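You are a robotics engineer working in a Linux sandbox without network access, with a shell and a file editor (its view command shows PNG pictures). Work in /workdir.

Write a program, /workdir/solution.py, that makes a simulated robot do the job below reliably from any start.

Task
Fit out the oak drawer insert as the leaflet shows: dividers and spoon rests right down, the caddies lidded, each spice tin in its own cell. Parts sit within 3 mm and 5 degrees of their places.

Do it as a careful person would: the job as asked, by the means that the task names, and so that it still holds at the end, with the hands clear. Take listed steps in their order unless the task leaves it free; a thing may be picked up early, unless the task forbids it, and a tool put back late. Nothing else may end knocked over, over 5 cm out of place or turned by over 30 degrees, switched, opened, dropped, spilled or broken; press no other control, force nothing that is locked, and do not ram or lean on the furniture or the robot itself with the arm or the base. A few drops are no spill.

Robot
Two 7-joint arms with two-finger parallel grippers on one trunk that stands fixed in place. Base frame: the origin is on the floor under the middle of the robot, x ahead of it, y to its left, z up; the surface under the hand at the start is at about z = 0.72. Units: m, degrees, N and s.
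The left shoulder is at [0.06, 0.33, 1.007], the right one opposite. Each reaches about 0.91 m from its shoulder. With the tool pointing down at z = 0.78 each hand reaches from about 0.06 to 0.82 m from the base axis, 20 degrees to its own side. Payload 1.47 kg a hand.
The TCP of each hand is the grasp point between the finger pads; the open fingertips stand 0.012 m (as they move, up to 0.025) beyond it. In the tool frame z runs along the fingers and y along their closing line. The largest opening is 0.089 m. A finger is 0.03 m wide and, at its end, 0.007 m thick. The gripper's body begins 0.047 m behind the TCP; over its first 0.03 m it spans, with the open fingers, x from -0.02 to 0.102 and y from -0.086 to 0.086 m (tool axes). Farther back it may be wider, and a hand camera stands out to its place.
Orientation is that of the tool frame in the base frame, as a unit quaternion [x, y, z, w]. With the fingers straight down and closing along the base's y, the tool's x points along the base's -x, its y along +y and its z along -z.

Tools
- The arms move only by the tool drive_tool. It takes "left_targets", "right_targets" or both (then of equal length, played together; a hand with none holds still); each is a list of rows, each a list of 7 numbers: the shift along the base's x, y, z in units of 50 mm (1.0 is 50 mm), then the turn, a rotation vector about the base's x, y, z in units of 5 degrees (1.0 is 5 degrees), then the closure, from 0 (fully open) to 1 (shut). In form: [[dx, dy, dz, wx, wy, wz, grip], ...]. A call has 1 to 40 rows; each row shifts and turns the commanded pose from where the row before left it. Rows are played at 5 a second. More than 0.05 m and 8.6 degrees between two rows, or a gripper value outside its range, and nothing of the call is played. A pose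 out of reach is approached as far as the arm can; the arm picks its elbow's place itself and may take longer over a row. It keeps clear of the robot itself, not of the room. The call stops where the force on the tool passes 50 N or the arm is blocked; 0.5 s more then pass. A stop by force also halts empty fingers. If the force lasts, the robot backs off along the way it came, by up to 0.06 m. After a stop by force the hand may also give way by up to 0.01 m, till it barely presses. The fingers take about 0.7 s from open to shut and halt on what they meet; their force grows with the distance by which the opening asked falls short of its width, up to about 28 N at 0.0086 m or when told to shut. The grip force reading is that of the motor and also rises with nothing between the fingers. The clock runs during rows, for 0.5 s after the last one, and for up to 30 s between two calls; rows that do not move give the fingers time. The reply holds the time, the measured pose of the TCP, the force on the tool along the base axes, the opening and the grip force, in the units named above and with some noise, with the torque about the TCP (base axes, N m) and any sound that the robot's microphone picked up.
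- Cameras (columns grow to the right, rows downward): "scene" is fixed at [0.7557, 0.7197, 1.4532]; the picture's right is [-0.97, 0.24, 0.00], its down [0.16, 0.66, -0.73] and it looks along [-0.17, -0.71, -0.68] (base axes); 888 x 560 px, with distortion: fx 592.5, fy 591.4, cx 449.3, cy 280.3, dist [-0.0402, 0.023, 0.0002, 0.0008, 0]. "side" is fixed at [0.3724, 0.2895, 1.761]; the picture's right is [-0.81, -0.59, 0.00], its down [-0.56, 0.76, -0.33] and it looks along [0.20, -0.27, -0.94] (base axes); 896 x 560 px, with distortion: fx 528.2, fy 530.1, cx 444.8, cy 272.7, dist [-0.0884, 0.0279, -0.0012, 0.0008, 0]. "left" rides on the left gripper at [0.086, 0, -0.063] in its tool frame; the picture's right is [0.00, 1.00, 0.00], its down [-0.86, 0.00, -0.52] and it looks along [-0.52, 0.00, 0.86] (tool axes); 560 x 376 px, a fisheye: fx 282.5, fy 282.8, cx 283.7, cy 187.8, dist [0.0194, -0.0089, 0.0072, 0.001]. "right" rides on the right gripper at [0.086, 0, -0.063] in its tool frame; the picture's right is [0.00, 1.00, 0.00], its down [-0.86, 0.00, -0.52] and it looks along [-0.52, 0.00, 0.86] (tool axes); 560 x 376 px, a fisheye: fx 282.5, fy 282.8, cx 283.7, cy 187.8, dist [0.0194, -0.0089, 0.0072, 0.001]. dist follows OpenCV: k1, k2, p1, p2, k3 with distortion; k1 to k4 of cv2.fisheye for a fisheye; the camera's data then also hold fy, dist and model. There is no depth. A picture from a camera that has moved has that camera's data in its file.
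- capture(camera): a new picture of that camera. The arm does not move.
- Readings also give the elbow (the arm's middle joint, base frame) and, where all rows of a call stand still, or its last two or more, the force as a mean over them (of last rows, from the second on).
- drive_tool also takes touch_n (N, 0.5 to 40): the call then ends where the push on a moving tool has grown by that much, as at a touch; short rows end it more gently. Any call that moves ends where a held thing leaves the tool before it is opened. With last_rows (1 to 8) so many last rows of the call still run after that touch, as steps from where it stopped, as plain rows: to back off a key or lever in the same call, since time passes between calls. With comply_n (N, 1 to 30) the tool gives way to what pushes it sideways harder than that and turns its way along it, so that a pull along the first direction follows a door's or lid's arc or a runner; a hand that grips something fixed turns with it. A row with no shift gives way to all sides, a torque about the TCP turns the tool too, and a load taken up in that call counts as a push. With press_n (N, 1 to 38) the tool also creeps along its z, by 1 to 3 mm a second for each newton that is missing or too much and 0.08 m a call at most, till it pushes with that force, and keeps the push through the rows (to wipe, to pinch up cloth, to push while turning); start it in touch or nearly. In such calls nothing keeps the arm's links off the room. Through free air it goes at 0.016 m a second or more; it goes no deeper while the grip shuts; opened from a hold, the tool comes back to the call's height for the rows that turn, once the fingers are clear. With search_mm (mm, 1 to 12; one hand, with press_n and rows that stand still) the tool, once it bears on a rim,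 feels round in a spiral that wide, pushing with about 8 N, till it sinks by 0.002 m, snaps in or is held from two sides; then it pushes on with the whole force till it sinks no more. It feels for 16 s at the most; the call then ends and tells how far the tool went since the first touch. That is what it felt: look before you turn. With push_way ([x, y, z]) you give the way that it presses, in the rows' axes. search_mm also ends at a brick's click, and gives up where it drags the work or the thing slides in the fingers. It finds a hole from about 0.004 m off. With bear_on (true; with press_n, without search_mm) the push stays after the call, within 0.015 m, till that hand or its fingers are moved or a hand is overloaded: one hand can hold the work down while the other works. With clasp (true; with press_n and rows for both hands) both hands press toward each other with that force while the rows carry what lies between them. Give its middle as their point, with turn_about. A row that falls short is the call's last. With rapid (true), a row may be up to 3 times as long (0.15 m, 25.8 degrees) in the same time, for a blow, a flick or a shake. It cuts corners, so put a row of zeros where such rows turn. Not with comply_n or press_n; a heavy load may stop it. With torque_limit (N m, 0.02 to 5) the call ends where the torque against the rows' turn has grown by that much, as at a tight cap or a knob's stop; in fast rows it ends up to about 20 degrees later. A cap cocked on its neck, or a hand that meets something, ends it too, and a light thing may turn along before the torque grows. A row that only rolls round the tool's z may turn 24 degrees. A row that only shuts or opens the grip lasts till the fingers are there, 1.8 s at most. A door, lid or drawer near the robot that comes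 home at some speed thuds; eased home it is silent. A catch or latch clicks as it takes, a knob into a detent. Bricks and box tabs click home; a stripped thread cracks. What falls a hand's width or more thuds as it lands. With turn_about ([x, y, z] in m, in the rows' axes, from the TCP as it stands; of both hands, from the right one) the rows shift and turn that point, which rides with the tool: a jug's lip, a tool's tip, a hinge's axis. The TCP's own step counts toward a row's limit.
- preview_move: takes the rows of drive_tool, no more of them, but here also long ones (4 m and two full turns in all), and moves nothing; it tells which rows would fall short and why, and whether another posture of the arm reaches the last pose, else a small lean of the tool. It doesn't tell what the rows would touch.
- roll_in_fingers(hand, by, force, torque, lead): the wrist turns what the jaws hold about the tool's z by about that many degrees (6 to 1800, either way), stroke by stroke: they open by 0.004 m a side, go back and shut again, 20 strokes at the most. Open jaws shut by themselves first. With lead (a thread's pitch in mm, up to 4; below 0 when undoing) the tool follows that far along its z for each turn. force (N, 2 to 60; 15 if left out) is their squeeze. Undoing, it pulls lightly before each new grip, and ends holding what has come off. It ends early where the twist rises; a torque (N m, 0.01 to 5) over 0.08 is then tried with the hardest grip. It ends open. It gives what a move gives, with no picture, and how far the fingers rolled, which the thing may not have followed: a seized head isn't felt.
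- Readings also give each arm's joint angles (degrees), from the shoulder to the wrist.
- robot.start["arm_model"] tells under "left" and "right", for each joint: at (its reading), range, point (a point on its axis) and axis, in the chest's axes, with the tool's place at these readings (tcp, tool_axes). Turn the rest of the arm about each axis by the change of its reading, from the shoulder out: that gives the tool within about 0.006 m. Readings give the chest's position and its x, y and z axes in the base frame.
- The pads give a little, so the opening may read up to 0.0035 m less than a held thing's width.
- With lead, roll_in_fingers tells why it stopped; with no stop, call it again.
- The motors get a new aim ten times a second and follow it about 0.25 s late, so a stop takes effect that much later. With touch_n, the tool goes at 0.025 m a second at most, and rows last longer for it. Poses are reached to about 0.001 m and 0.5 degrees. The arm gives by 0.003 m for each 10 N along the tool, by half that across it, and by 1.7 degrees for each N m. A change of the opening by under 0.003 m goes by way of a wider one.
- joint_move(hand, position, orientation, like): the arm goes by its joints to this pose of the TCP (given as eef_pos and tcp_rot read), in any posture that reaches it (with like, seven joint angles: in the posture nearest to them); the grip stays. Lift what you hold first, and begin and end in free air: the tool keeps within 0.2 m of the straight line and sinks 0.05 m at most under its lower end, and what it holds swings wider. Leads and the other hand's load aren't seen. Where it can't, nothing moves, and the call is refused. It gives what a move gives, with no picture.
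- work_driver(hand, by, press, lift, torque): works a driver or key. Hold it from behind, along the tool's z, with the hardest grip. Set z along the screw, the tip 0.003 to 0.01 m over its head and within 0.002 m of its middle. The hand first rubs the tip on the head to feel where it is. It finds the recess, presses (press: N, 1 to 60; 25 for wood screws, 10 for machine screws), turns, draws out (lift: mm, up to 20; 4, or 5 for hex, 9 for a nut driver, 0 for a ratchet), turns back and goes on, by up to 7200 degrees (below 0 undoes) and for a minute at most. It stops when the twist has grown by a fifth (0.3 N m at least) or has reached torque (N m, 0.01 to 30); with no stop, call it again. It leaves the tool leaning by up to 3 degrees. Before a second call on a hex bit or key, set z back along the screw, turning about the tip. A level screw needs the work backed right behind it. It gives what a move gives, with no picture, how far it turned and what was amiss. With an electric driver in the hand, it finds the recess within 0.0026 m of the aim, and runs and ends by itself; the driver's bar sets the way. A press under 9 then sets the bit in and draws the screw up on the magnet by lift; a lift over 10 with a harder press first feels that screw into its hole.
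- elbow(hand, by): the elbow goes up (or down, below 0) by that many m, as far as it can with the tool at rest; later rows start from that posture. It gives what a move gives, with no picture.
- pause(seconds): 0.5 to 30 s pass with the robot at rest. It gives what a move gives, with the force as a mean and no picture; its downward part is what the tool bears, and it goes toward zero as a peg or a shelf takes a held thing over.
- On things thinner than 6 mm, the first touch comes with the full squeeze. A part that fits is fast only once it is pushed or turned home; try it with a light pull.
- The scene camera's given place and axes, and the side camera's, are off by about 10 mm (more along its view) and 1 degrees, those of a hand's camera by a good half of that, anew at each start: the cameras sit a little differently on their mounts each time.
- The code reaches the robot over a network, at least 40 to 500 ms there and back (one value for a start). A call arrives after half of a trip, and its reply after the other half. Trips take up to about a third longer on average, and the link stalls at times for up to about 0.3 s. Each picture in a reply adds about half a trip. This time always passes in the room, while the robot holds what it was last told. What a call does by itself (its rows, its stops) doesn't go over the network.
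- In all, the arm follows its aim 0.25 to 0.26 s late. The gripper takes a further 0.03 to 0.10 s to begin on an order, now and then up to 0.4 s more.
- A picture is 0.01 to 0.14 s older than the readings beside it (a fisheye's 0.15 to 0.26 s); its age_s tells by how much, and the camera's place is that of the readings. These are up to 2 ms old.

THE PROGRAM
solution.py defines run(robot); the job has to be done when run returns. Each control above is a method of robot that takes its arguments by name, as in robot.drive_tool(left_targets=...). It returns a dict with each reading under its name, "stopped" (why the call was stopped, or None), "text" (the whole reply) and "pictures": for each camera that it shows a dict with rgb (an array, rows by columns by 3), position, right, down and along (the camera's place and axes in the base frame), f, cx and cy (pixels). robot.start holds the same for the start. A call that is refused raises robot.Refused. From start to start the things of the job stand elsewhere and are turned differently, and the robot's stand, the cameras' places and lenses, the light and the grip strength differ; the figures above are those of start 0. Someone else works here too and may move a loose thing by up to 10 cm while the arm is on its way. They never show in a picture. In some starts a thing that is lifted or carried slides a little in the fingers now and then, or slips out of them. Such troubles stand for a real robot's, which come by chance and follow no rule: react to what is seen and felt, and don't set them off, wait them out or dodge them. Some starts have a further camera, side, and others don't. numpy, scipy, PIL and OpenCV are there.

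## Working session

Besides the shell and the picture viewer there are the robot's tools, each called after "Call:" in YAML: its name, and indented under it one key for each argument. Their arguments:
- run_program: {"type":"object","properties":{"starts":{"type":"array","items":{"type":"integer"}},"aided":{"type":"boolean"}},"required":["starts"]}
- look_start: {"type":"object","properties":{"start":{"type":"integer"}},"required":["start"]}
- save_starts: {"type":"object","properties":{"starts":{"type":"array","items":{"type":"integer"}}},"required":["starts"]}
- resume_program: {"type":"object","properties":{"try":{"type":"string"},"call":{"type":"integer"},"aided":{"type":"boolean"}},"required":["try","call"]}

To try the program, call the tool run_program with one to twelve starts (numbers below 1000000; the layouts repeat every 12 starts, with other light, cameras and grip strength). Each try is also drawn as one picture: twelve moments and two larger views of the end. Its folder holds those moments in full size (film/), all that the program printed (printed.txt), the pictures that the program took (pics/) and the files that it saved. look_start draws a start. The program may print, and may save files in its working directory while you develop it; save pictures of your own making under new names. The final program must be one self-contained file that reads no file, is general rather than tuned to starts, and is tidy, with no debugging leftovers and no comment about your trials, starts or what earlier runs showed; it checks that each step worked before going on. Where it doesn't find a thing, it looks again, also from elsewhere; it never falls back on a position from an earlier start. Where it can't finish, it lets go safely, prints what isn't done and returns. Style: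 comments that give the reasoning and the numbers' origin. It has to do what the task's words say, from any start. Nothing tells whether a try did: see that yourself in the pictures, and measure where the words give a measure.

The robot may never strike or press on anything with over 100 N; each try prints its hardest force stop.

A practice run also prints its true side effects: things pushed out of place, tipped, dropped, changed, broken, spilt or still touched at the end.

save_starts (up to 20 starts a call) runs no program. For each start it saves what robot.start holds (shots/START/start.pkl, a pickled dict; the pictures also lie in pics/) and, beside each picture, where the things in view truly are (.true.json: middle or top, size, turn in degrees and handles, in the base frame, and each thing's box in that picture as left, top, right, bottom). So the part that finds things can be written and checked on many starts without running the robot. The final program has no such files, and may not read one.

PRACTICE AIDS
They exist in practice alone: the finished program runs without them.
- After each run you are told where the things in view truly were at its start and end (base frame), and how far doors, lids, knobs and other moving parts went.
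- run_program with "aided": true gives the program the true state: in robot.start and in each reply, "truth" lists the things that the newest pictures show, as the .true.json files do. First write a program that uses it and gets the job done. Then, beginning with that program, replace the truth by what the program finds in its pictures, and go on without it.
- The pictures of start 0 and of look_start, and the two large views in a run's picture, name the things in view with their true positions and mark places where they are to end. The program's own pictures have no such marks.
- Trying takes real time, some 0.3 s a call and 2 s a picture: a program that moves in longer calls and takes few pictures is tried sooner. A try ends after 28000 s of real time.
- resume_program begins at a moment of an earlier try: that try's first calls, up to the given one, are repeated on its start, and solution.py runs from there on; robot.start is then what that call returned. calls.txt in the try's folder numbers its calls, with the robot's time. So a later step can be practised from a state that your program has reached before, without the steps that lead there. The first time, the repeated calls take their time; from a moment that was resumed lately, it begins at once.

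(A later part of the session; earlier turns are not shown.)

```bash
cd /workdir; ls; wc -l src/*.py; cat build.sh; cat src/00_head.py; cat src/10_geometry.py
```

```text
build.sh
dev
keep_010.py
keeppics
lg
pics
raw
runs
shots
solution.py
src
src_010
src_016b
start0
view
     1 src/00_head.py
   201 src/10_geometry.py
   192 src/20_kit.py
   367 src/30_vision.py
   204 src/40_arms.py
   201 src/50_bench.py
   246 src/60_plans.py
   541 src/70_job.py
    58 src/90_debug.py
  2011 total
#!/bin/bash
cd /workdir
if [ "$1" = final ]; then cat src/0*.py src/[1-8]*.py | grep -v '  #D$' > solution.py; else cat src/[0-9]*.py > solution.py; fi
python3 -c "import ast;ast.parse(open('solution.py').read())"
"""Fit out the oak drawer insert as its leaflet shows."""
import collections
import copy
import functools
import itertools

import cv2
import numpy as np
from scipy import ndimage
from scipy.spatial.transform import Rotation

cv2.setNumThreads(1)


# ================================================================ poses

UP = np.array([0.0, 0.0, 1.0])


def turn(*vector):
    """Rotation matrix of a rotation vector in degrees."""
    return cv2.Rodrigues(np.radians(np.array(vector, float)))[0]


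def turn_vector(rotation):
    return Rotation.from_matrix(rotation).as_rotvec(degrees=True)


def pose(place=(0, 0, 0), rotation=np.eye(3)):
    result = np.eye(4)
    result[:3, :3], result[:3, 3] = rotation, place
    return result


def inverse(frame):
    return pose(-frame[:3, 3] @ frame[:3, :3], frame[:3, :3].T)


def apply(frame, points):
    return np.asarray(points) @ frame[:3, :3].T + frame[:3, 3]


def nudged(frame, step, pivot):
    """The frame shifted by step[:3] and turned by step[3:] about a pivot, in base axes."""
    rotation = turn(*step[3:])
    return pose(pivot + step[:3] - rotation @ pivot, rotation) @ frame


def difference(frame, other):
    """The shift and the turn, in base axes, that take the other frame to this one."""
    return np.r_[frame[:3, 3] - other[:3, 3], turn_vector(frame[:3, :3] @ other[:3, :3].T)]


def raised(frame, height):
    return pose(height * UP) @ frame


def unit(vectors):
    return vectors / (np.linalg.norm(vectors, axis=-1, keepdims=True) + 1e-12)


def angle(a, b):
    return np.degrees(np.arccos(np.clip((unit(a) * unit(b)).sum(-1), -1, 1)))


def bearing(vectors):
    return np.degrees(np.arctan2(vectors[..., 1], vectors[..., 0]))


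def wrapped(degrees, period=360):
    return (degrees + period / 2) % period - period / 2


def spread(low, high, pitch):
    """Midpoints of equal steps, about a pitch long, from low to high."""
    count = max(1, round((high - low) / pitch))
    return low + (np.arange(count) + 0.5) * (high - low) / count


# ================================================================ shapes

TOP, OAK, WALNUT, RED, GREEN, YELLOW, BLACK, STEEL, GRIPPER = range(9)


def box(stuff, x, y, z):
    """A solid from its extent along each axis: (from, to), or one number for a centred width."""
    extents = [(-e / 2, e / 2) if np.isscalar(e) else sorted(e) for e in (x, y, z)]
    return stuff, False, extents


def disc(stuff, diameter, z):
    return stuff, True, box(stuff, diameter, diameter, z)[2]


def between(length, gaps, width):
    """The stretches of a centred length that are left between gaps of the given width."""
    ends = [-length / 2, *(g + s * width / 2 for g in gaps for s in (-1, 1)), length / 2]
    return list(zip(ends[::2], ends[1::2]))


class Shape:
    """A union of boxes and of cylinders along z, with sample points on its convex edges."""

    def __init__(self, solids, pitch=None):
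        self.stuff, self.round, extents = map(np.array, zip(*solids))
        self.centres, self.halves = extents.mean(2), np.diff(extents)[..., 0] / 2
        self.low, self.high = extents[..., 0].min(0), extents[..., 1].max(0)
        self.middle, self.size = (self.low + self.high) / 2, self.high - self.low
        self.corners = self.middle + self.size / 2 * list(itertools.product((-1, 1), repeat=3))
        if pitch:
            self.sample_edges(pitch)

    def sample_edges(self, pitch):
        rows = []                       # point, tangent, the two faces' normals, stuff, smooth
        for centre, half, is_round, stuff in zip(self.centres, self.halves, self.round, self.stuff):
            if is_round:
                for yaw, side in itertools.product(spread(0, 360, 57 * pitch / half[0]), (-1, 1)):
                    out, along, _ = turn(0, 0, yaw).T
                    rows.append((centre + out * half[0] + side * half[2] * UP, along, out, side * UP, stuff, False))
                # A cylinder's outline depends on the view: lines every 6 degrees stand for it.
                for yaw, z in itertools.product(spread(0, 360, 6), spread(-half[2], half[2], pitch)):
                    before, out, after = (turn(0, 0, yaw + d)[:, 0] for d in (-3, 0, 3))
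                    rows.append((centre + out * half[0] + z * UP, UP, before, after, stuff, True))
                continue
            for axis, a, b in itertools.product(range(3), (-1, 1), (-1, 1)):
                along, first, second = np.roll(np.eye(3), -axis, 0) * [[1], [a], [b]]
                for s in spread(-half[axis], half[axis], pitch):
                    rows.append((centre + (first + second) * half + s * along, along, first, second, stuff, False))
        points, tangents, first, second, stuff, smooth = map(np.array, zip(*rows))
        # Where solids abut there is no edge: just outside either face must be air.
        inside = np.where(smooth[:, None], 0.0, 0.05)
        keep = ((self.distance(points + 0.2 * first - inside * second) > 0)
                & (self.distance(points + 0.2 * second - inside * first) > 0))
        self.points, self.tangents, self.edge_stuff, self.smooth = (a[keep] for a in (points, tangents, stuff, smooth))
        self.normals = np.stack([first, second], 1)[keep]
        # A board's long edges would fit any long thing: its ends and notches must count for as much.
        self.weights = np.where(np.abs(self.tangents[:, 0]) > 0.99, min(1, 2 * self.size[1:].max() / self.size[0]), 1)

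    def distance(self, points):
        """Distance of points from the surface, below zero inside."""
        offset = np.abs(points[:, None] - self.centres)
        radial = np.hypot(offset[:, self.round, 0], offset[:, self.round, 1])
        offset[:, self.round, 0], offset[:, self.round, 1] = radial, 0
        offset -= self.halves
        return (np.linalg.norm(np.maximum(offset, 0), axis=2) + np.minimum(offset.max(2), 0)).min(1)

    def cast(self, origin, rays):
        """How far each ray goes before it enters the shape (inf for a miss), and what it meets."""
        start = origin - self.centres
        slope = 1 / (rays[:, None] + 1e-12)
        enter = -start * slope - self.halves * np.abs(slope)
        leave = -start * slope + self.halves * np.abs(slope)
        for k in np.flatnonzero(self.round):
            flat = (rays[:, :2] ** 2).sum(1) + 1e-12
            closest = -(rays[:, :2] @ start[k, :2]) / flat
            chord = closest ** 2 - (start[k, :2] @ start[k, :2] - self.halves[k, 0] ** 2) / flat
            chord = np.where(chord > 0, np.sqrt(np.abs(chord)), -1)
            enter[:, k, 0], leave[:, k, 0] = closest - chord, closest + chord
        enter, leave = enter.max(2), leave.min(2)
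        depth = np.where((enter < leave) & (enter > 0), enter, np.inf)
        return depth.min(1), self.stuff[depth.argmin(1)]


class Thing:
    """A shape at a pose; the pose is None while its whereabouts are unknown."""

    def __init__(self, shape, at=None, name="", held=False):
        self.shape, self.at, self.name, self.held = shape, at, name, held

    @property
    def middle(self):
        return apply(self.at, self.shape.middle)

    @property
    def corners(self):
        return apply(self.at, self.shape.corners)

    def distance(self, points, limit=8.0):
        """Distance of points from the thing, up to a limit."""
        local, result = apply(inverse(self.at), points), np.full(len(points), limit)
        near = (np.abs(local - self.shape.middle) < self.shape.size / 2 + limit).all(1)
        result[near] = np.minimum(limit, self.shape.distance(local[near]))
        return result

    def beside(self, points):
        """Distance of points from the thing's outline as seen from above, below zero inside."""
        outline = cv2.convexHull(np.float32(self.corners[:, :2]))
        return np.array([-cv2.pointPolygonTest(outline, (float(x), float(y)), True) for x, y in points[:, :2]])


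def cast(things, origin, rays):
    """Depth and stuff of the nearest of several things along each ray; a miss is the table top."""
    depth, stuff = np.full(len(rays), np.inf), np.full(len(rays), TOP)
    for thing in things:
        start, local = apply(inverse(thing.at), origin), rays @ thing.at[:3, :3]
        ends = (np.stack([thing.shape.low, thing.shape.high])[:, None] - start) / (local + 1e-12)
        near = np.flatnonzero(ends.min(0).max(1) < np.minimum(ends.max(0).min(1), depth))
        if len(near):
            found, met = thing.shape.cast(start, local[near])
            closer = found < depth[near]
            depth[near[closer]], stuff[near[closer]] = found[closer], met[closer]
    return depth, stuff
```

```bash
cd /workdir; cat src/20_kit.py
```

```text
# ================================================================ the kit
# Sizes are measured on the parts. Each part's origin is the middle of its foot, with z up.
# In the insert, u runs along its length toward the cells and v across it.

FLOOR, RIM = 12, 56                     # heights of the insert's floor and of its walls
CHANNEL_U, CHANNEL_DEPTH = -94.3, 6     # the channel in the floor that takes the spoon rests
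LONG_V, CROSS_U = (-34.5, 34.5), (55, 124)      # grooves for the dividers
ROWS_V, CELLS_U = (-69, 0, 69), (89.5, 158.5)   # middles of the 61 mm cells between them
SLOT = 9                                # grooves and notches, for dividers 8 mm thick
PLUG = 6                                # depth of a lid's plug
RACK = 5                                # how high the dividers stand in their racks


def comb(stuff, length, thickness, z, slots, width):
    """The boxes of a board along x that are left between slots."""
    return [box(stuff, x, thickness, z) for x in between(length, slots, width)]


def notched(stuff, length, thickness, back, root, tip, slots, width):
    """A board that is solid from height back to root and notched from there to tip. The notches'
    mouths are chamfered, which a step of 1.1 mm stands for."""
    mouth = tip - 1.1 * np.sign(tip - root)
    return ([box(stuff, length, thickness, (back, root))]
            + comb(stuff, length, thickness, (root, mouth), slots, width)
            + comb(stuff, length, thickness, (mouth, tip), slots, width + 2.2))


def insert_solids():
    """Floor, 6 mm walls, and a 4 mm lining whose gaps are the grooves."""
    solids = [box(OAK, 398, 219, (0, FLOOR - CHANNEL_DEPTH))]
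    solids += comb(OAK, 398, 219, (FLOOR - CHANNEL_DEPTH, FLOOR), [CHANNEL_U], 22)
    for side in (-1, 1):
        solids += [box(OAK, 398, (103.5 * side, 109.5 * side), (0, RIM)),
                   box(OAK, (193 * side, 199 * side), 207, (0, RIM))]
        solids += comb(OAK, 386, (99.5 * side, 103.5 * side), (0, RIM), CROSS_U, SLOT)
        solids += [box(OAK, (189 * side, 193 * side), v, (0, RIM)) for v in between(199, LONG_V, SLOT)]
    return solids


def rack_solids(length, slots):
    """A rack for dividers of that length, which stand on its 5 mm plate in the slots of two bars."""
    width, end = np.ptp(slots) + 30, 0.38 * length
    return [box(OAK, 2 * end, width, (-RACK, 0))] + [box(OAK, (side * end, side * (end - 20)), y, (0, 14))
                                                     for side in (-1, 1) for y in between(width, slots, 10.5)]


def fingertip(opening):
    """How far the tips stand beyond the TCP: the fingers ride on 55 mm cranks, so the
    12 mm given for the open hand grow to 25 mm as it shuts."""
    return np.sqrt(55 ** 2 - (opening / 2 - 9) ** 2) - 30


def finger_solids(opening, margin=0.0):
    """Both fingers in the tool frame: 30 mm wide and 7 mm thick, with a rib from 6 mm up, then a joint."""
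    tip, pad = fingertip(opening), opening / 2
    steps = ((7, -margin, 6), (13, 6 - margin, 40), (30, 40 - margin, 75))
    return [box(GRIPPER, 30 + 2 * margin, (side * pad, side * (pad + thick + margin)), (tip - a, tip - b))
            for side in (-1, 1) for thick, a, b in steps]


def skin(solid, pitch):
    """Points all over the faces of a box."""
    axes = [np.linspace(a, b, int(np.ceil((b - a) / pitch)) + 1) for a, b in solid[2]]
    points = np.array(list(itertools.product(*axes)))
    return points[((points == points.min(0)) | (points == points.max(0))).any(1)]


@functools.lru_cache(None)
def hand_shape(opening):
    """The hand in the tool frame: fingers, knuckles, body, its side box, the camera and the wrist.
    Its points cover the surface, most closely near the tips."""
    solids = finger_solids(opening) + [
        box(GRIPPER, 40, 104 + 0.76 * opening, (fingertip(opening) - 55, -70)),
        box(GRIPPER, 76, 100, (-47, -140)), box(GRIPPER, (-55, -30), 36, (-78, -118)),
        box(GRIPPER, (70, 105), 32, (-63, -97)), box(GRIPPER, 90, 90, (-140, -290))]
    shape = Shape(solids)
    shape.points = np.vstack([skin(s, 4 + (fingertip(opening) - s[2][2][1]) / 6) for s in solids])
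    return shape


def spots(x=0, y=0, z=0):
    return np.array(list(itertools.product(*map(np.atleast_1d, (x, y, z)))), float)


def both_ways(*values):
    return sorted({sign * value for value in values for sign in (-1, 1)})


Grip = collections.namedtuple("Grip", "tool width flaw")
ALONG_X, ALONG_Y, ALONG_Z = (0, 0, 90), (0, 0, 0), (90, 0, 0)       # turns of y onto a closing line


class Kind:
    """A kind of part. period: the turn about z after which it is the same again.
    pinches: where the pads may go, as (closing line, width, places of the pads' middle)."""

    def __init__(self, name, shape, stuff, period, pinches=()):
        self.name, self.shape, self.stuff, self.period, self.pinches = name, shape, stuff, period, pinches
        self.symmetries = np.array([pose(rotation=turn(0, 0, yaw)) for yaw in range(0, 360, period)])

    def grip(self, closing, width, middle, swing):
        """Pads about a point of the part, the tool swung about the closing line. Its flaw grows as
        the contact narrows and as it moves out along the part, and is inf for a grip that won't do."""
        rotation = turn(*closing) @ turn(0, 180 + swing, 0)
        tool = pose(middle + rotation[:, 2] * (8 - fingertip(width)), rotation)     # tips 8 mm past the point
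        pad = apply(tool, skin(box(GRIPPER, 30, (width / 2 - 0.8,) * 2, (-10, fingertip(width))), 1.5))
        touching = pad[self.shape.distance(pad) < 0.5] @ turn(*closing)
        contact = np.ptp(touching, axis=0)[[0, 2]].min() if len(touching) else 0
        if contact < 4.4 or self.shape.distance(apply(tool, hand_shape(width + 5).points)).min() < 1.2:
            return Grip(tool, width, np.inf)
        return Grip(tool, width, 60 / min(contact, 20) + abs(middle[0]) / 12)

    def grips(self):
        swings = both_ways(0, 8, 15, 22, 30, 45, 60, 75, 90, 105, 120, 135, 150, 165) + [180]
        grips = [self.grip(closing, width, middle, swing)
                 for closing, width, middles in self.pinches for middle in middles for swing in swings]
        return [grip for grip in grips if np.isfinite(grip.flaw)]

    def lies(self):
        """The ways that a fallen part may lie, as rotations, those flat on a face first. They are
        22.5 degrees apart, and for a long part so close that its ends are within 8 mm of one."""
        steps = max(4, round(self.shape.size[0] / 20))
        turns = itertools.product(np.arange(16) * 22.5, np.arange(-steps, steps + 1) * 90 / steps)
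        lies = []
        for roll, pitch in sorted(turns, key=lambda t: t[0] % 90 + t[1] % 90):
            lie = turn(0, pitch, 0) @ turn(roll, 0, 0)
            known = [(self.symmetries[:, :3, :3] @ other[2] @ lie[2]).max() for other in lies]
            if np.ptp(self.shape.corners @ lie[2]) < 120 and max(known, default=0) < np.cos(np.radians(60 / steps)):
                lies.append(lie)
        return lies

    def flips(self):
        """The turns about its middle that leave the part's outline much the same, though not the part."""
        size, middle, flips = self.shape.size, pose(self.shape.middle), [np.eye(4)]
        for rotation in Rotation.create_group("O").as_matrix():
            flip = middle @ pose(rotation=rotation) @ inverse(middle)
            if np.abs(np.abs(rotation) @ size - size).max() < 10 and min(self.mismatch(flip, f)[1] for f in flips) > 45:
                flips.append(flip)
        return flips[1:]

    def mismatch(self, at, other):
        """Distance between the middles and angle between two poses, which may differ by a symmetry."""
        change = inverse(other) @ at
        twist = wrapped(turn_vector(change[:3, :3])[2], self.period) if self.period >= 90 else 0
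        return np.linalg.norm(apply(change, self.shape.middle) - self.shape.middle), np.hypot(twist, angle(change[:3, 2], UP))


# Each kind's first pinch is the usual one; the others are for tight spots and for fallen parts.
FLAT = (0, 5.5, 8, 11, 14)              # pads on a lying board, with the tips clear of what it lies on
INSERT = Kind("insert", Shape(insert_solids(), 4), OAK, 360)
LONG = Kind("long divider", Shape(notched(OAK, 384, 8, 0, 22, 44, CROSS_U, SLOT), 3), OAK, 360,
            [(closing, 8, spots(both_ways(0, 35, 85), z=(14, 30))) for closing in (ALONG_Y, (0, 0, 180))]
            + [(closing, 44, spots(both_ways(0, 35, 85), both_ways(*FLAT), 22)) for closing in (ALONG_Z, (-90, 0, 0))])
CROSS = Kind("cross divider", Shape(notched(OAK, 205, 8, 44, 22, 0, LONG_V, SLOT), 2), OAK, 180,
             [(ALONG_Y, 8, spots(both_ways(0, 60, 85), z=(14, 30)))]
             + [(closing, 44, spots(both_ways(0, 60, 85, 100), FLAT, 22)) for closing in (ALONG_Z, (-90, 0, 0))])
REST = Kind("spoon rest", Shape(notched(WALNUT, 58.8, 19.5, 0, 35, 50, (-18, 0, 18), 7.2), 2), WALNUT, 180,
            [(ALONG_Y, 19.5, np.r_[spots(both_ways(0, 18), z=(14, 28, 34, 44)), spots(z=(-3.4, 53.4)), spots(both_ways(26), z=22)]),
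             (ALONG_X, 58.8, np.r_[spots(0, both_ways(0, 5, 10), (10, 22, 42)), spots(z=(-3.4, 53.4))])]
            + [(closing, 50, np.r_[spots(0, (0, 5, 10), 25), spots(both_ways(26), z=25)]) for closing in (ALONG_Z, (-90, 0, 0))])
CADDY = Kind("caddy", Shape([box(WALNUT, 58, 58, (0, 5))]
                            + [box(WALNUT, 58, (24 * s, 29 * s), (5, 58)) for s in (-1, 1)]
                            + [box(WALNUT, (24 * s, 29 * s), 48, (5, 58)) for s in (-1, 1)], 2), WALNUT, 90,
             [(ALONG_Y, 58, np.r_[spots(z=(2, 16, 30, 42, 54, 56, 58)), spots(both_ways(14, 27), z=29)])]
             + [(closing, 58, spots((0, 14, 27), z=29)) for closing in (ALONG_Z, (-90, 0, 0))])
LID = Kind("lid", Shape([box(OAK, 47, 47, (0, PLUG)), box(OAK, 58, 58, (PLUG, 12)),
                         disc(WALNUT, 15.7, (12, 25.6))], 2), OAK, 90,
           [((0, 0, yaw), 16, spots(z=(22, 24, 26, 27.5))) for yaw in (0, 45)]
           + [(ALONG_Y, 58, spots(both_ways(0, 14, 27), z=(0, 6, 12)))])
TINS = {name: Kind(name + " tin", Shape([disc(STEEL, 52, (0, 1)), disc(STEEL, 54, (1, 48)),
                                         disc(colour, 56, (48, 61)), disc(colour, 54, (61, 62))], 2), colour, 15,
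                   [(ALONG_Y, 56, spots(both_ways(0, 8), z=(44, 54, 57, 60.5))), (ALONG_Y, 54, spots(z=(4, 16, 28)))]
                   + [(closing, 62, spots((0, 14, 24), z=31)) for closing in (ALONG_Z, (-90, 0, 0))])
        for name, colour in (("pepper", BLACK), ("paprika", RED), ("thyme", GREEN), ("curry", YELLOW))}

# The leaflet's steps: each part's place in the insert. Seen with the cells to the right, the
# caddies fill the far row, pepper and paprika the middle one, thyme and curry the near one.
# The tins' step counts as two here: the middle row is checked while fingers still fit in beside it.
Place = collections.namedtuple("Place", "step kind seat")
ACROSS = turn(0, 0, 90)
LEAFLET = ([Place(2, LONG, pose((0, v, FLOOR))) for v in LONG_V]
           + [Place(3, CROSS, pose((u, 0, FLOOR), ACROSS)) for u in CROSS_U[::-1]]
           + [Place(4, REST, pose((CHANNEL_U, v, FLOOR - CHANNEL_DEPTH), ACROSS)) for v in ROWS_V[::-1]]
           + [Place(5, CADDY, pose((u, ROWS_V[2], FLOOR))) for u in CELLS_U]
           + [Place(6, LID, pose((u, ROWS_V[2], FLOOR + 58 - PLUG))) for u in CELLS_U]
           + [Place(8 - row, TINS[name], pose((CELLS_U[column], ROWS_V[row], FLOOR))) for name, column, row
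              in (("pepper", 0, 1), ("paprika", 1, 1), ("thyme", 0, 0), ("curry", 1, 0))])
```

```bash
cd /workdir; cat src/30_vision.py
```

```text
# ================================================================ seeing

def ramp(value, zero, one):
    return np.clip((value - zero) / (one - zero), 0, 1)


def likeness(rgb):
    """How much each white-balanced colour looks like each stuff, from 0 to 1 (last axis).

    Hue hardly changes with the light: red 4, walnut 19, oak 31, yellow 43, green 121 degrees.
    Oak and yellow both drift up a few degrees with brightness, and so does their border.
    """
    hsv = cv2.cvtColor(rgb.reshape(1, -1, 3), cv2.COLOR_RGB2HSV).reshape(rgb.shape)
    hue, saturation, value = (hsv[..., 0] + 60) % 360 - 60, hsv[..., 1], hsv[..., 2]
    tinted = ramp(saturation, 0.14, 0.3)
    murky = ramp(value, 22, 10)                 # too dark to have a hue
    brown = tinted * ramp(hue, -15, -3)
    pale = ramp(hue, 22.5, 26)
    golden = ramp(hue - 0.025 * value, 32, 35)
    red = brown * ramp(hue, 13, 9) * ramp(value, 50, 75)
    grey = np.maximum(1 - tinted, murky)
    return np.stack([grey, brown * pale * (1 - golden),
                     np.maximum((brown * (1 - pale) - red) * ramp(value, 160, 125), murky), red,
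                     ramp(saturation, 0.1, 0.22) * ramp(hue, 70, 95) * ramp(hue, 180, 155),
                     tinted * ramp(hue - 0.025 * value, 28, 33) * ramp(hue, 65, 55) * ramp(value, 45, 70),
                     np.maximum(grey * ramp(value, 135, 95), ramp(value, 50, 35)), np.maximum(grey, 0.6), grey], -1)


def grain(rgb):
    """The change from pixel to pixel that is no edge: some 2 grey levels of noise, and 3 percent of shading."""
    return 2.5 + 0.03 * np.linalg.norm(rgb, axis=-1)


def gradient_products(rgb):
    """The products of a picture's slopes along its columns and rows, summed over the colours."""
    dx, dy = (cv2.Sobel(rgb, cv2.CV_32F, *order, scale=1 / 8) for order in ((1, 0), (0, 1)))
    return (dx * dx).sum(2), (dy * dy).sum(2), (dx * dy).sum(2)


def camera_pose(picture):
    axes = np.array([picture[key] for key in ("right", "down", "along")]).T
    return pose(1000 * np.array(picture["position"]), Rotation.from_matrix(axes).as_matrix())


class View:
    """One picture of a hand's fisheye camera. Its mount is the hand's, which calibrate() refines."""

    def __init__(self, picture, hand):
        self.given, self.hand = camera_pose(picture), hand
        self.focal = np.array([picture["f"], picture["fy"]])
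        self.centre = np.array([picture["cx"], picture["cy"]])
        self.bend = [*np.array(picture["dist"])[::-1], 1]
        self.fingers = Thing(Shape(finger_solids(hand.opening, margin=1.5)), hand.at)
        rgb = cv2.GaussianBlur(np.asarray(picture["rgb"], np.float32), (0, 0), 0.6)
        # The table top and the fingers are grey: they give the white balance.
        some = rgb[::4, ::4].reshape(-1, 3)
        greys = some[(np.ptp(some, axis=1) < 0.22 * some.max(1)) & (np.abs(some.max(1) - 105) < 65)]
        if len(greys) > 300:
            hand.white = np.median(greys / greys.mean(1, keepdims=True), 0)
        self.rgb = rgb / np.float32(hand.white)
        self.to_known = np.full(rgb.shape[:2], 99, np.float32)

    def knowing(self, scene):
        """The same view, with each pixel's distance from the edges that known things account for.
        Their creases and outlines are where the depth, taken at every other pixel, has a kink."""
        size, view = self.rgb.shape[1::-1], copy.copy(self)
        pixels = np.dstack(np.meshgrid(*(np.arange(0.5, n, 2) for n in size)))
        depth = np.minimum(cast(scene, self.frame[:3, 3], self.rays(pixels).reshape(-1, 3))[0], 999).reshape(pixels.shape[:2])
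        smooth = cv2.resize(np.uint8(np.abs(cv2.Laplacian(depth, -1)) < depth / 300), size, interpolation=cv2.INTER_NEAREST)
        view.to_known = cv2.distanceTransform(smooth, cv2.DIST_L2, 3)
        return view

    def novelty(self, pixels):
        """0 on an edge of a known thing, and 1 from two pixels off."""
        return ramp(cv2.remap(self.to_known, np.float32(pixels), None, cv2.INTER_LINEAR), 0, 2)

    def outlines(self, stuff):
        """For each pixel, how clearly an unexplained edge of some stuff passes within a pixel of it.
        Only the crest of a sharp step counts, which leaves out shading and soft shadows."""
        xx, yy, xy = gradient_products(self.rgb)
        steepness, normal = np.sqrt(xx + yy), 0.5 * np.arctan2(2 * xy, xx - yy)
        pixels = np.dstack(np.meshgrid(*map(np.arange, normal.shape[::-1])))
        beside = [cv2.remap(steepness, np.float32(pixels + s * np.dstack([np.cos(normal), np.sin(normal)])), None, cv2.INTER_LINEAR)
                  for s in (-1, 1, -2.5, 2.5)]
        crest = (steepness - np.minimum(*beside[2:])) * (steepness >= np.maximum(*beside[:2])) * ramp(self.to_known, 0.5, 2.5)
        near_stuff = cv2.dilate(cv2.blur(likeness(self.rgb)[..., stuff], (3, 3)), np.ones((7, 7)))
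        return cv2.dilate(np.float32(ramp(crest / grain(self.rgb), 0.3, 1.2) * near_stuff), np.ones((3, 3)))

    @property
    def frame(self):
        return self.given @ self.hand.mount_error

    def project(self, points):
        local = apply(inverse(self.frame), points)
        off_axis = np.hypot(local[..., 0], local[..., 1]) + 1e-9
        theta = np.arctan2(off_axis, local[..., 2])
        scale = theta * np.polyval(self.bend, theta ** 2) / off_axis
        return local[..., :2] * scale[..., None] * self.focal + self.centre

    def rays(self, pixels):
        flat = (pixels - self.centre) / self.focal
        theta = bent = np.linalg.norm(flat, axis=-1, keepdims=True)
        for _ in range(4):
            theta = bent / np.polyval(self.bend, theta ** 2)
        return np.concatenate([unit(flat) * np.sin(theta), np.cos(theta)], -1) @ self.frame[:3, :3].T

    def covers(self, pixels):
        """Inside the picture and inside the lens's image circle, which cuts off the corners."""
        return (((pixels > 5) & (pixels < np.array(self.rgb.shape[1::-1]) - 6)).all(-1)
                & (np.linalg.norm((pixels - self.centre) / self.focal, axis=-1) < 1.08))

    def colours(self, pixels):
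        return cv2.remap(self.rgb, np.float32(pixels), None, cv2.INTER_LINEAR, borderMode=cv2.BORDER_REPLICATE)


class Edges:
    """Where a thing's edges should show in a view, and where the picture has such edges near by.

    offsets and quality hold, for each visible edge point, the picture's steps along the edge's
    normal (pixels) and how well the colours on their two sides agree with the model.
    """

    def __init__(self, view, thing, scene, reach):
        self.view = view
        self.predict(thing, [thing, view.fingers] + [t for t in scene if t is not thing and t.at is not None])
        if len(self.points):
            self.weight *= 0.2 + 0.8 * view.novelty(self.pixels[None])[0]
            self.measure(int(np.clip(max(reach, 1.3) * np.median(np.linalg.norm(self.gain, axis=1)), 3, 60)))

    def predict(self, thing, scene):
        view, shape, rotation = self.view, thing.shape, thing.at[:3, :3]
        eye = view.frame[:3, 3]
        points = apply(thing.at, shape.points)
        facing = np.einsum("nfk,nk->nf", shape.normals @ rotation.T, unit(eye - points))
        # A face seen at under 3 degrees blurs its two edges into one.
        sharp = (facing > 0).any(1) & ~((facing > 0) & (facing < 0.05)).any(1)
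        shown = np.where(shape.smooth, facing.prod(1) < 0, sharp) & view.covers(view.project(points))
        if not thing.held:              # its foot is lost in its own shadow
            shown &= points[:, 2] > points[:, 2].min() + 0.5
        points, tangents, own = points[shown], shape.tangents[shown] @ rotation.T, shape.edge_stuff[shown]
        pixels = view.project(points)
        motion = (view.project(points[:, None] + 0.01 * np.eye(3)) - pixels[:, None]) / 0.01
        along = np.einsum("nk,nkp->np", tangents, motion)
        across = unit(along[:, ::-1] * [1, -1])
        probes = pixels + np.array([-1.5, 0, 1.5])[:, None, None] * across
        depth, stuff = (a.reshape(3, -1) for a in cast(scene, eye, view.rays(probes.reshape(-1, 2))))
        behind = np.linalg.norm(points - eye, axis=1) - depth
        hidden = (behind[::2] > 6).any(0) & ~shape.smooth[shown] | (behind[1] > np.where(shape.smooth[shown], 4, 0.7))
        keep = (~hidden & (stuff[::2] == own).any(0)
                & (np.linalg.norm(along, axis=1) > 0.2 * np.linalg.norm(motion, axis=(1, 2))))
        self.points, self.pixels, self.across, self.own = points[keep], pixels[keep], across[keep], own[keep]
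        self.sides = stuff[::2, keep]
        self.gain = np.einsum("nkp,np->nk", motion[keep], self.across)     # pixels per mm
        scale = np.linalg.norm(self.gain, axis=1)
        # Bevels and the calibration leave 0.5 mm of doubt, which close up is more than a pixel.
        self.slack = np.hypot(0.8, 0.5 * scale)
        # Edges within one stuff show by shading alone, and far ones run together: both count for less.
        self.weight = (shape.weights[shown][keep] * np.where(self.sides[0] != self.sides[1], 1.0, 0.4)
                       * np.minimum(scale / 1.2, 1) ** 2)

    def measure(self, reach):
        steps = np.arange(-reach - 2, reach + 2.1, 0.5)
        line = self.pixels[:, None] + steps[:, None] * self.across[:, None]
        along = self.across[:, None, ::-1] * [1, -1]
        rgb = sum(self.view.colours(line + s * along) for s in (-1, 0, 1)) / 3
        change = np.linalg.norm(rgb[:, 2:] - rgb[:, :-2], axis=2)
        before, peak, after = change[:, 2:-4], change[:, 3:-3], change[:, 4:-2]
        self.offsets = steps[4:-4] + 0.25 * (before - after) / np.minimum(before + after - 2 * peak, -1e-6)
        self.quality = ramp(peak / grain(rgb[:, 4:-4]), 0.5, 2.0) * ((peak >= before) & (peak > after))
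        looks, rows = likeness(rgb), np.arange(len(rgb))
        for stuff, part in zip(self.sides, (slice(None, -8), slice(8, None))):
            # Something that isn't modelled may lie behind the thing: only its own colour is a must.
            doubt = np.where(stuff == self.own, 0.0, 0.35)[:, None]
            self.quality *= doubt + (1 - doubt) * looks[rows, part, stuff]
        self.offsets[self.quality == 0] = 1e3

    def motion(self, pivot):
        """Pixels along each normal for a shift (mm) and a turn about the pivot (degrees)."""
        return np.hstack([self.gain, np.radians(np.cross(self.points - pivot, self.gain))])

    def match(self, expected, blur):
        """For each point the best step near where it is expected, and how good that is."""
        merit = self.quality * np.exp(-0.5 * ((self.offsets - expected[:, None]) / (blur * self.slack[:, None])) ** 2)
        best = np.arange(len(merit)), merit.argmax(1)
        return self.offsets[best], merit[best]


def edges_of(thing, views, scene, reach):
    return [e for e in (Edges(view, thing, scene, reach) for view in views) if len(e.points) >= 8]


def align(edges, motions, doubt, offset, blurs):
    """The step that brings model edges onto picture edges: least squares, with outliers weighted
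    down ever more tightly. doubt (one sigma) holds offset + step near zero where nothing shows."""
    step, prior = np.zeros(len(doubt)), np.diag(np.asarray(doubt, float) ** -2)
    for blur in blurs:
        matrix, vector = prior.copy(), -prior @ offset
        for e, motion in zip(edges, motions):
            found, merit = e.match(motion @ step, blur)
            weighted = motion.T * (merit * e.weight / max(blur, 1) / e.slack ** 2)
            matrix += weighted @ motion
            vector += weighted @ found
        step = np.linalg.solve(matrix, vector)
    return step


def coarse_step(edges, motions, limits):
    """The best step on a grid within +-limits, for the up to three freedoms with a limit."""
    steps = 14 if np.count_nonzero(limits) > 1 else 60
    grid = np.array(list(itertools.product(*(np.linspace(-m, m, steps + 1) if m else [0] for m in limits))), np.float32)
    score = np.zeros(len(grid))
    for e, motion in zip(edges, motions):
        rows = np.arange(0, len(motion), 1 + len(motion) * len(edges) // 700)
        slack = max(1.0, np.median(np.abs(motion) @ limits) / steps)       # half a grid cell, in pixels
        quality = ndimage.gaussian_filter1d(
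            ndimage.maximum_filter1d(e.quality[rows], int(2 * slack) + 1), slack) * e.weight[rows, None]
        column = np.rint(2 * grid @ np.float32(motion[rows].T) + quality.shape[1] // 2).astype(int)
        score += np.pad(quality, ((0, 0), (1, 1)))[np.arange(len(rows)), np.clip(column + 1, 0, quality.shape[1] + 1)].sum(1)
    return grid[score.argmax()].astype(float)


def support(thing, views, scene):
    """The share of the thing's visible edges that the pictures bear out, and how many there are."""
    edges = edges_of(thing, views, scene, 0)
    total = sum(e.weight.sum() for e in edges)
    return sum(e.match(np.zeros(len(e.points)), 1.3)[1] @ e.weight for e in edges) / (total + 5), total


def fit(thing, views, scene, doubt, search=None, axes=np.eye(3)):
    """Move a thing's pose onto its edges in the views, and return its support there.

    doubt and search give shifts and turns along the columns of axes: how uncertain the present
    pose is, and how far to try on a grid as well. Parallel edges make for false fits, so one from
    the grid has to be clearly better than the one near by.
    """
    basis, start, results = np.kron(np.eye(2), axes), thing.at, []

    def look(reach):
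        edges = edges_of(thing, views, scene, reach)
        return edges, [e.motion(thing.middle) @ basis for e in edges]

    for wide in (False, True) if search else (False,):
        thing.at, moved = start, np.zeros(6)
        if wide:
            levers = np.cross((thing.corners - thing.middle)[:, None], (axes * np.radians(search[3:])).T)
            reach = np.linalg.norm(search[:3]) + np.linalg.norm(levers, axis=2).max()
            thing.at = nudged(thing.at, basis @ coarse_step(*look(reach), np.array(search)), thing.middle)
        for reach, blurs in ((3, (3, 2, 1.5, 1)), (0, (1.5, 1, 0.8, 0.8))):
            step = align(*look(reach), doubt, moved, blurs)
            thing.at, moved = nudged(thing.at, basis @ step, thing.middle), moved + step
        results.append((support(thing, views, scene)[0], thing.at))
    score, thing.at = results[-1] if results[-1][0] > results[0][0] + 0.08 else results[0]
    return score


def gape(at, views, scene):
    """How clearly the top of a caddy at a pose shows as open (up to 1) or as closed (down to -1).

    Edges don't tell: it is a cube, and the joints on its sides pass for a rim. But just inside the
    true rim it is 2.4 to 9 times darker than on it, where shading makes for 1.5 times at most.
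    """
    points = apply(at, [np.vstack([spots(x, np.arange(-16, 17, 4), 58) @ turn(0, 0, yaw) for yaw in range(0, 360, 90)])
                        for x in (26.5, 19)])
    votes = []
    for view in views:
        sight, pixels = points - view.frame[:3, 3], view.project(points)
        depth, _ = cast([view.fingers] + scene, view.frame[:3, 3], unit(sight).reshape(-1, 3))
        rgb = view.colours(pixels)
        shown = (((depth.reshape(2, -1) > np.linalg.norm(sight, axis=2)) & view.covers(pixels)).all(0)
                 & (unit(sight[0]) @ at[:3, 2] < -0.2) & (np.linalg.norm(pixels[0] - pixels[1], axis=1) > 4)
                 & (likeness(rgb)[0, :, WALNUT] > 0.5))
        rim, inside = rgb[:, shown].mean(2) + 5
        votes += list(2 * ramp(rim / inside, 1.3, 2.3) - 1)
    return sum(votes) / (len(votes) + 10)


def calibrate(insert, views, scene, hands):
    """Fit the insert's pose, height included, together with each camera's error on its mount
    (some 5 mm and 0.6 degrees). Views with the hand turned and tilted tell the two apart."""
    doubt = [10, 10, 10, 0.001, 0.001, 10] + [5, 5, 10, 0.6, 0.6, 0.6] * len(hands)
    moved = np.zeros(len(doubt))
    for reach, blurs in ((12, (8, 8, 6, 6, 4, 4)), (6, (4, 3, 3, 2, 2)), (3, (2, 1.5, 1, 1)), (0, (1, 0.8, 0.8))):
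        edges, motions = edges_of(insert, views, scene, reach), []
        for e in edges:
            frame = e.view.frame
            own = -e.motion(frame[:3, 3]) @ np.kron(np.eye(2), frame[:3, :3])
            motions.append(np.hstack([e.motion(insert.middle)] + [own * (e.view.hand is h) for h in hands]))
        step = align(edges, motions, doubt, moved, blurs)
        moved += step
        insert.at = nudged(insert.at, step[:6], insert.middle)
        for hand, change in zip(hands, step[6:].reshape(-1, 6)):
            hand.mount_error = hand.mount_error @ pose(change[:3], turn(*change[3:]))
    return support(insert, views, scene)[0]


PITCH, LAYER, BEARINGS = 2.5, 5.0, 12   # plan views: mm to a pixel, mm between them, edge directions


def plan_edges(views, outlines, grid, height, scene):
    """Edges of one stuff on a level plane, as a mean over views: those that truly lie at that
    height fall on one another, all others are smeared by parallax. Each is a vector at twice its
    normal's bearing, of length 1 where it is clear, so that crossing edges and grain cancel out."""
    points = np.dstack([grid, np.full(grid.shape[:2], height)])
    total, count = np.zeros(grid.shape, np.float32), np.full(grid.shape[:2], 0.5, np.float32)
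    for view, outline in zip(views, outlines):
        sight = points[::3, ::3] - view.frame[:3, 3]
        clear = (-unit(sight)[..., 2] > 0.55) & view.covers(view.project(points[::3, ::3]))
        depth, _ = cast([view.fingers] + scene, view.frame[:3, 3], unit(sight[clear]))
        clear[clear] = depth > np.linalg.norm(sight[clear], axis=1) + 3
        if not clear.any():
            continue
        window = ndimage.find_objects(clear.astype(int))[0]
        patch = tuple(slice(3 * s.start, 3 * s.stop) for s in window)
        pixels = np.float32(view.project(points[patch]))
        clear = np.kron(clear[window], np.ones((3, 3), np.float32))[:len(pixels), :pixels.shape[1]]
        xx, yy, xy = gradient_products(view.colours(pixels))
        strength = clear * cv2.remap(outline, pixels, None, cv2.INTER_LINEAR)
        total[patch] += np.dstack([xx - yy, 2 * xy]) * (strength / (xx + yy + 1))[..., None]
        count[patch] += clear * view.novelty(pixels)
    return cv2.GaussianBlur(total / count[..., None], (0, 0), 0.7)


def edges_from_above(kind, lie):
    """A pose with the part turned by lie, centred, and its lowest point at 0; and up to 70 points of
    the edges in its main stuff that show from above and run about level, with their bearings."""
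    shape = kind.shape
    at = pose([*-(lie @ shape.middle)[:2], -(shape.points @ lie[2]).min()], lie)
    points, tangents, rising = apply(at, shape.points), shape.tangents @ lie.T, shape.normals @ lie[2]
    sky = 1e5 * UP
    depth, _ = cast([Thing(shape, at)], sky, unit(points - sky))
    shown = (np.where(shape.smooth, rising.prod(1) < 1e-9, rising.max(1) > 0.1) & (shape.edge_stuff == kind.stuff)
             & (np.abs(tangents[:, 2]) < 0.75) & (depth > np.linalg.norm(points - sky, axis=1) - 5))
    some = np.random.default_rng(0).permutation(np.flatnonzero(shown))[:70]
    return at, points[some], bearing(tangents[some])


def proposals(kind, lies, level, rises, views, area, scene):
    """Likely poses of a part, best first. Each lie is tried at every yaw, at every place in the
    area, and on a level as well as up to rises layers above it."""
    models = [model for model in (edges_from_above(kind, lie) for lie in lies) if len(model[1]) >= 10]
    radius = max(np.linalg.norm(points[:, :2], axis=1).max() for _, points, _ in models)
    margin = int(radius / PITCH) + 2
    columns, rows = (np.diff(area, axis=0)[0] / PITCH).astype(int)
    grid = area[0] + PITCH * np.stack(np.meshgrid(*(np.arange(-margin, n + margin) for n in (columns, rows))), -1)
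    layers = {int(k) + rise for _, points, _ in models for k in np.rint(points[:, 2] / LAYER) for rise in range(rises + 1)}
    evidence = np.zeros((BEARINGS, max(layers) + 1, *grid.shape[:2]), np.int16)
    doubled, outlines = 2 * np.pi * np.arange(BEARINGS) / BEARINGS, [view.outlines(kind.stuff) for view in views]
    for k in layers:
        seen = plan_edges(views, outlines, grid, level + LAYER * k, scene)
        evidence[:, k] = -200 * np.einsum("rcv,vb->brc", seen, [np.cos(doubled), np.sin(doubled)])
    found = []
    for at, points, bearings in models:
        # A step of the yaw moves the far end by 6 mm.
        for yaw in spread(0, kind.period if abs(at[2, 2]) > 0.999 else 360, min(10, 340 / radius)):
            cells = np.rint(points @ turn(0, 0, yaw).T / (PITCH, PITCH, LAYER)).astype(int) + (margin, margin, 0)
            score = np.zeros((rises + 1, rows, columns), np.int16)
            for (x, y, z), b in zip(cells, np.rint((bearings + yaw) * BEARINGS / 180).astype(int) % BEARINGS):
                score += evidence[b, z:z + rises + 1, y:y + rows, x:x + columns]
            for _ in range(3):
                z, y, x = np.unravel_index(score.argmax(), score.shape)
                place = (*(area[0] + PITCH * np.array([x, y])), level + LAYER * z)
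                found.append((score[z, y, x] / (len(cells) + 10), pose(place, turn(0, 0, yaw)) @ at))
                score[:, max(0, y - 6):y + 7, max(0, x - 6):x + 7] = -9999
    log("proposals", kind.name, len(found) // 3)  #D
    return [at for _, at in sorted(found, key=lambda proposal: -proposal[0])]
```

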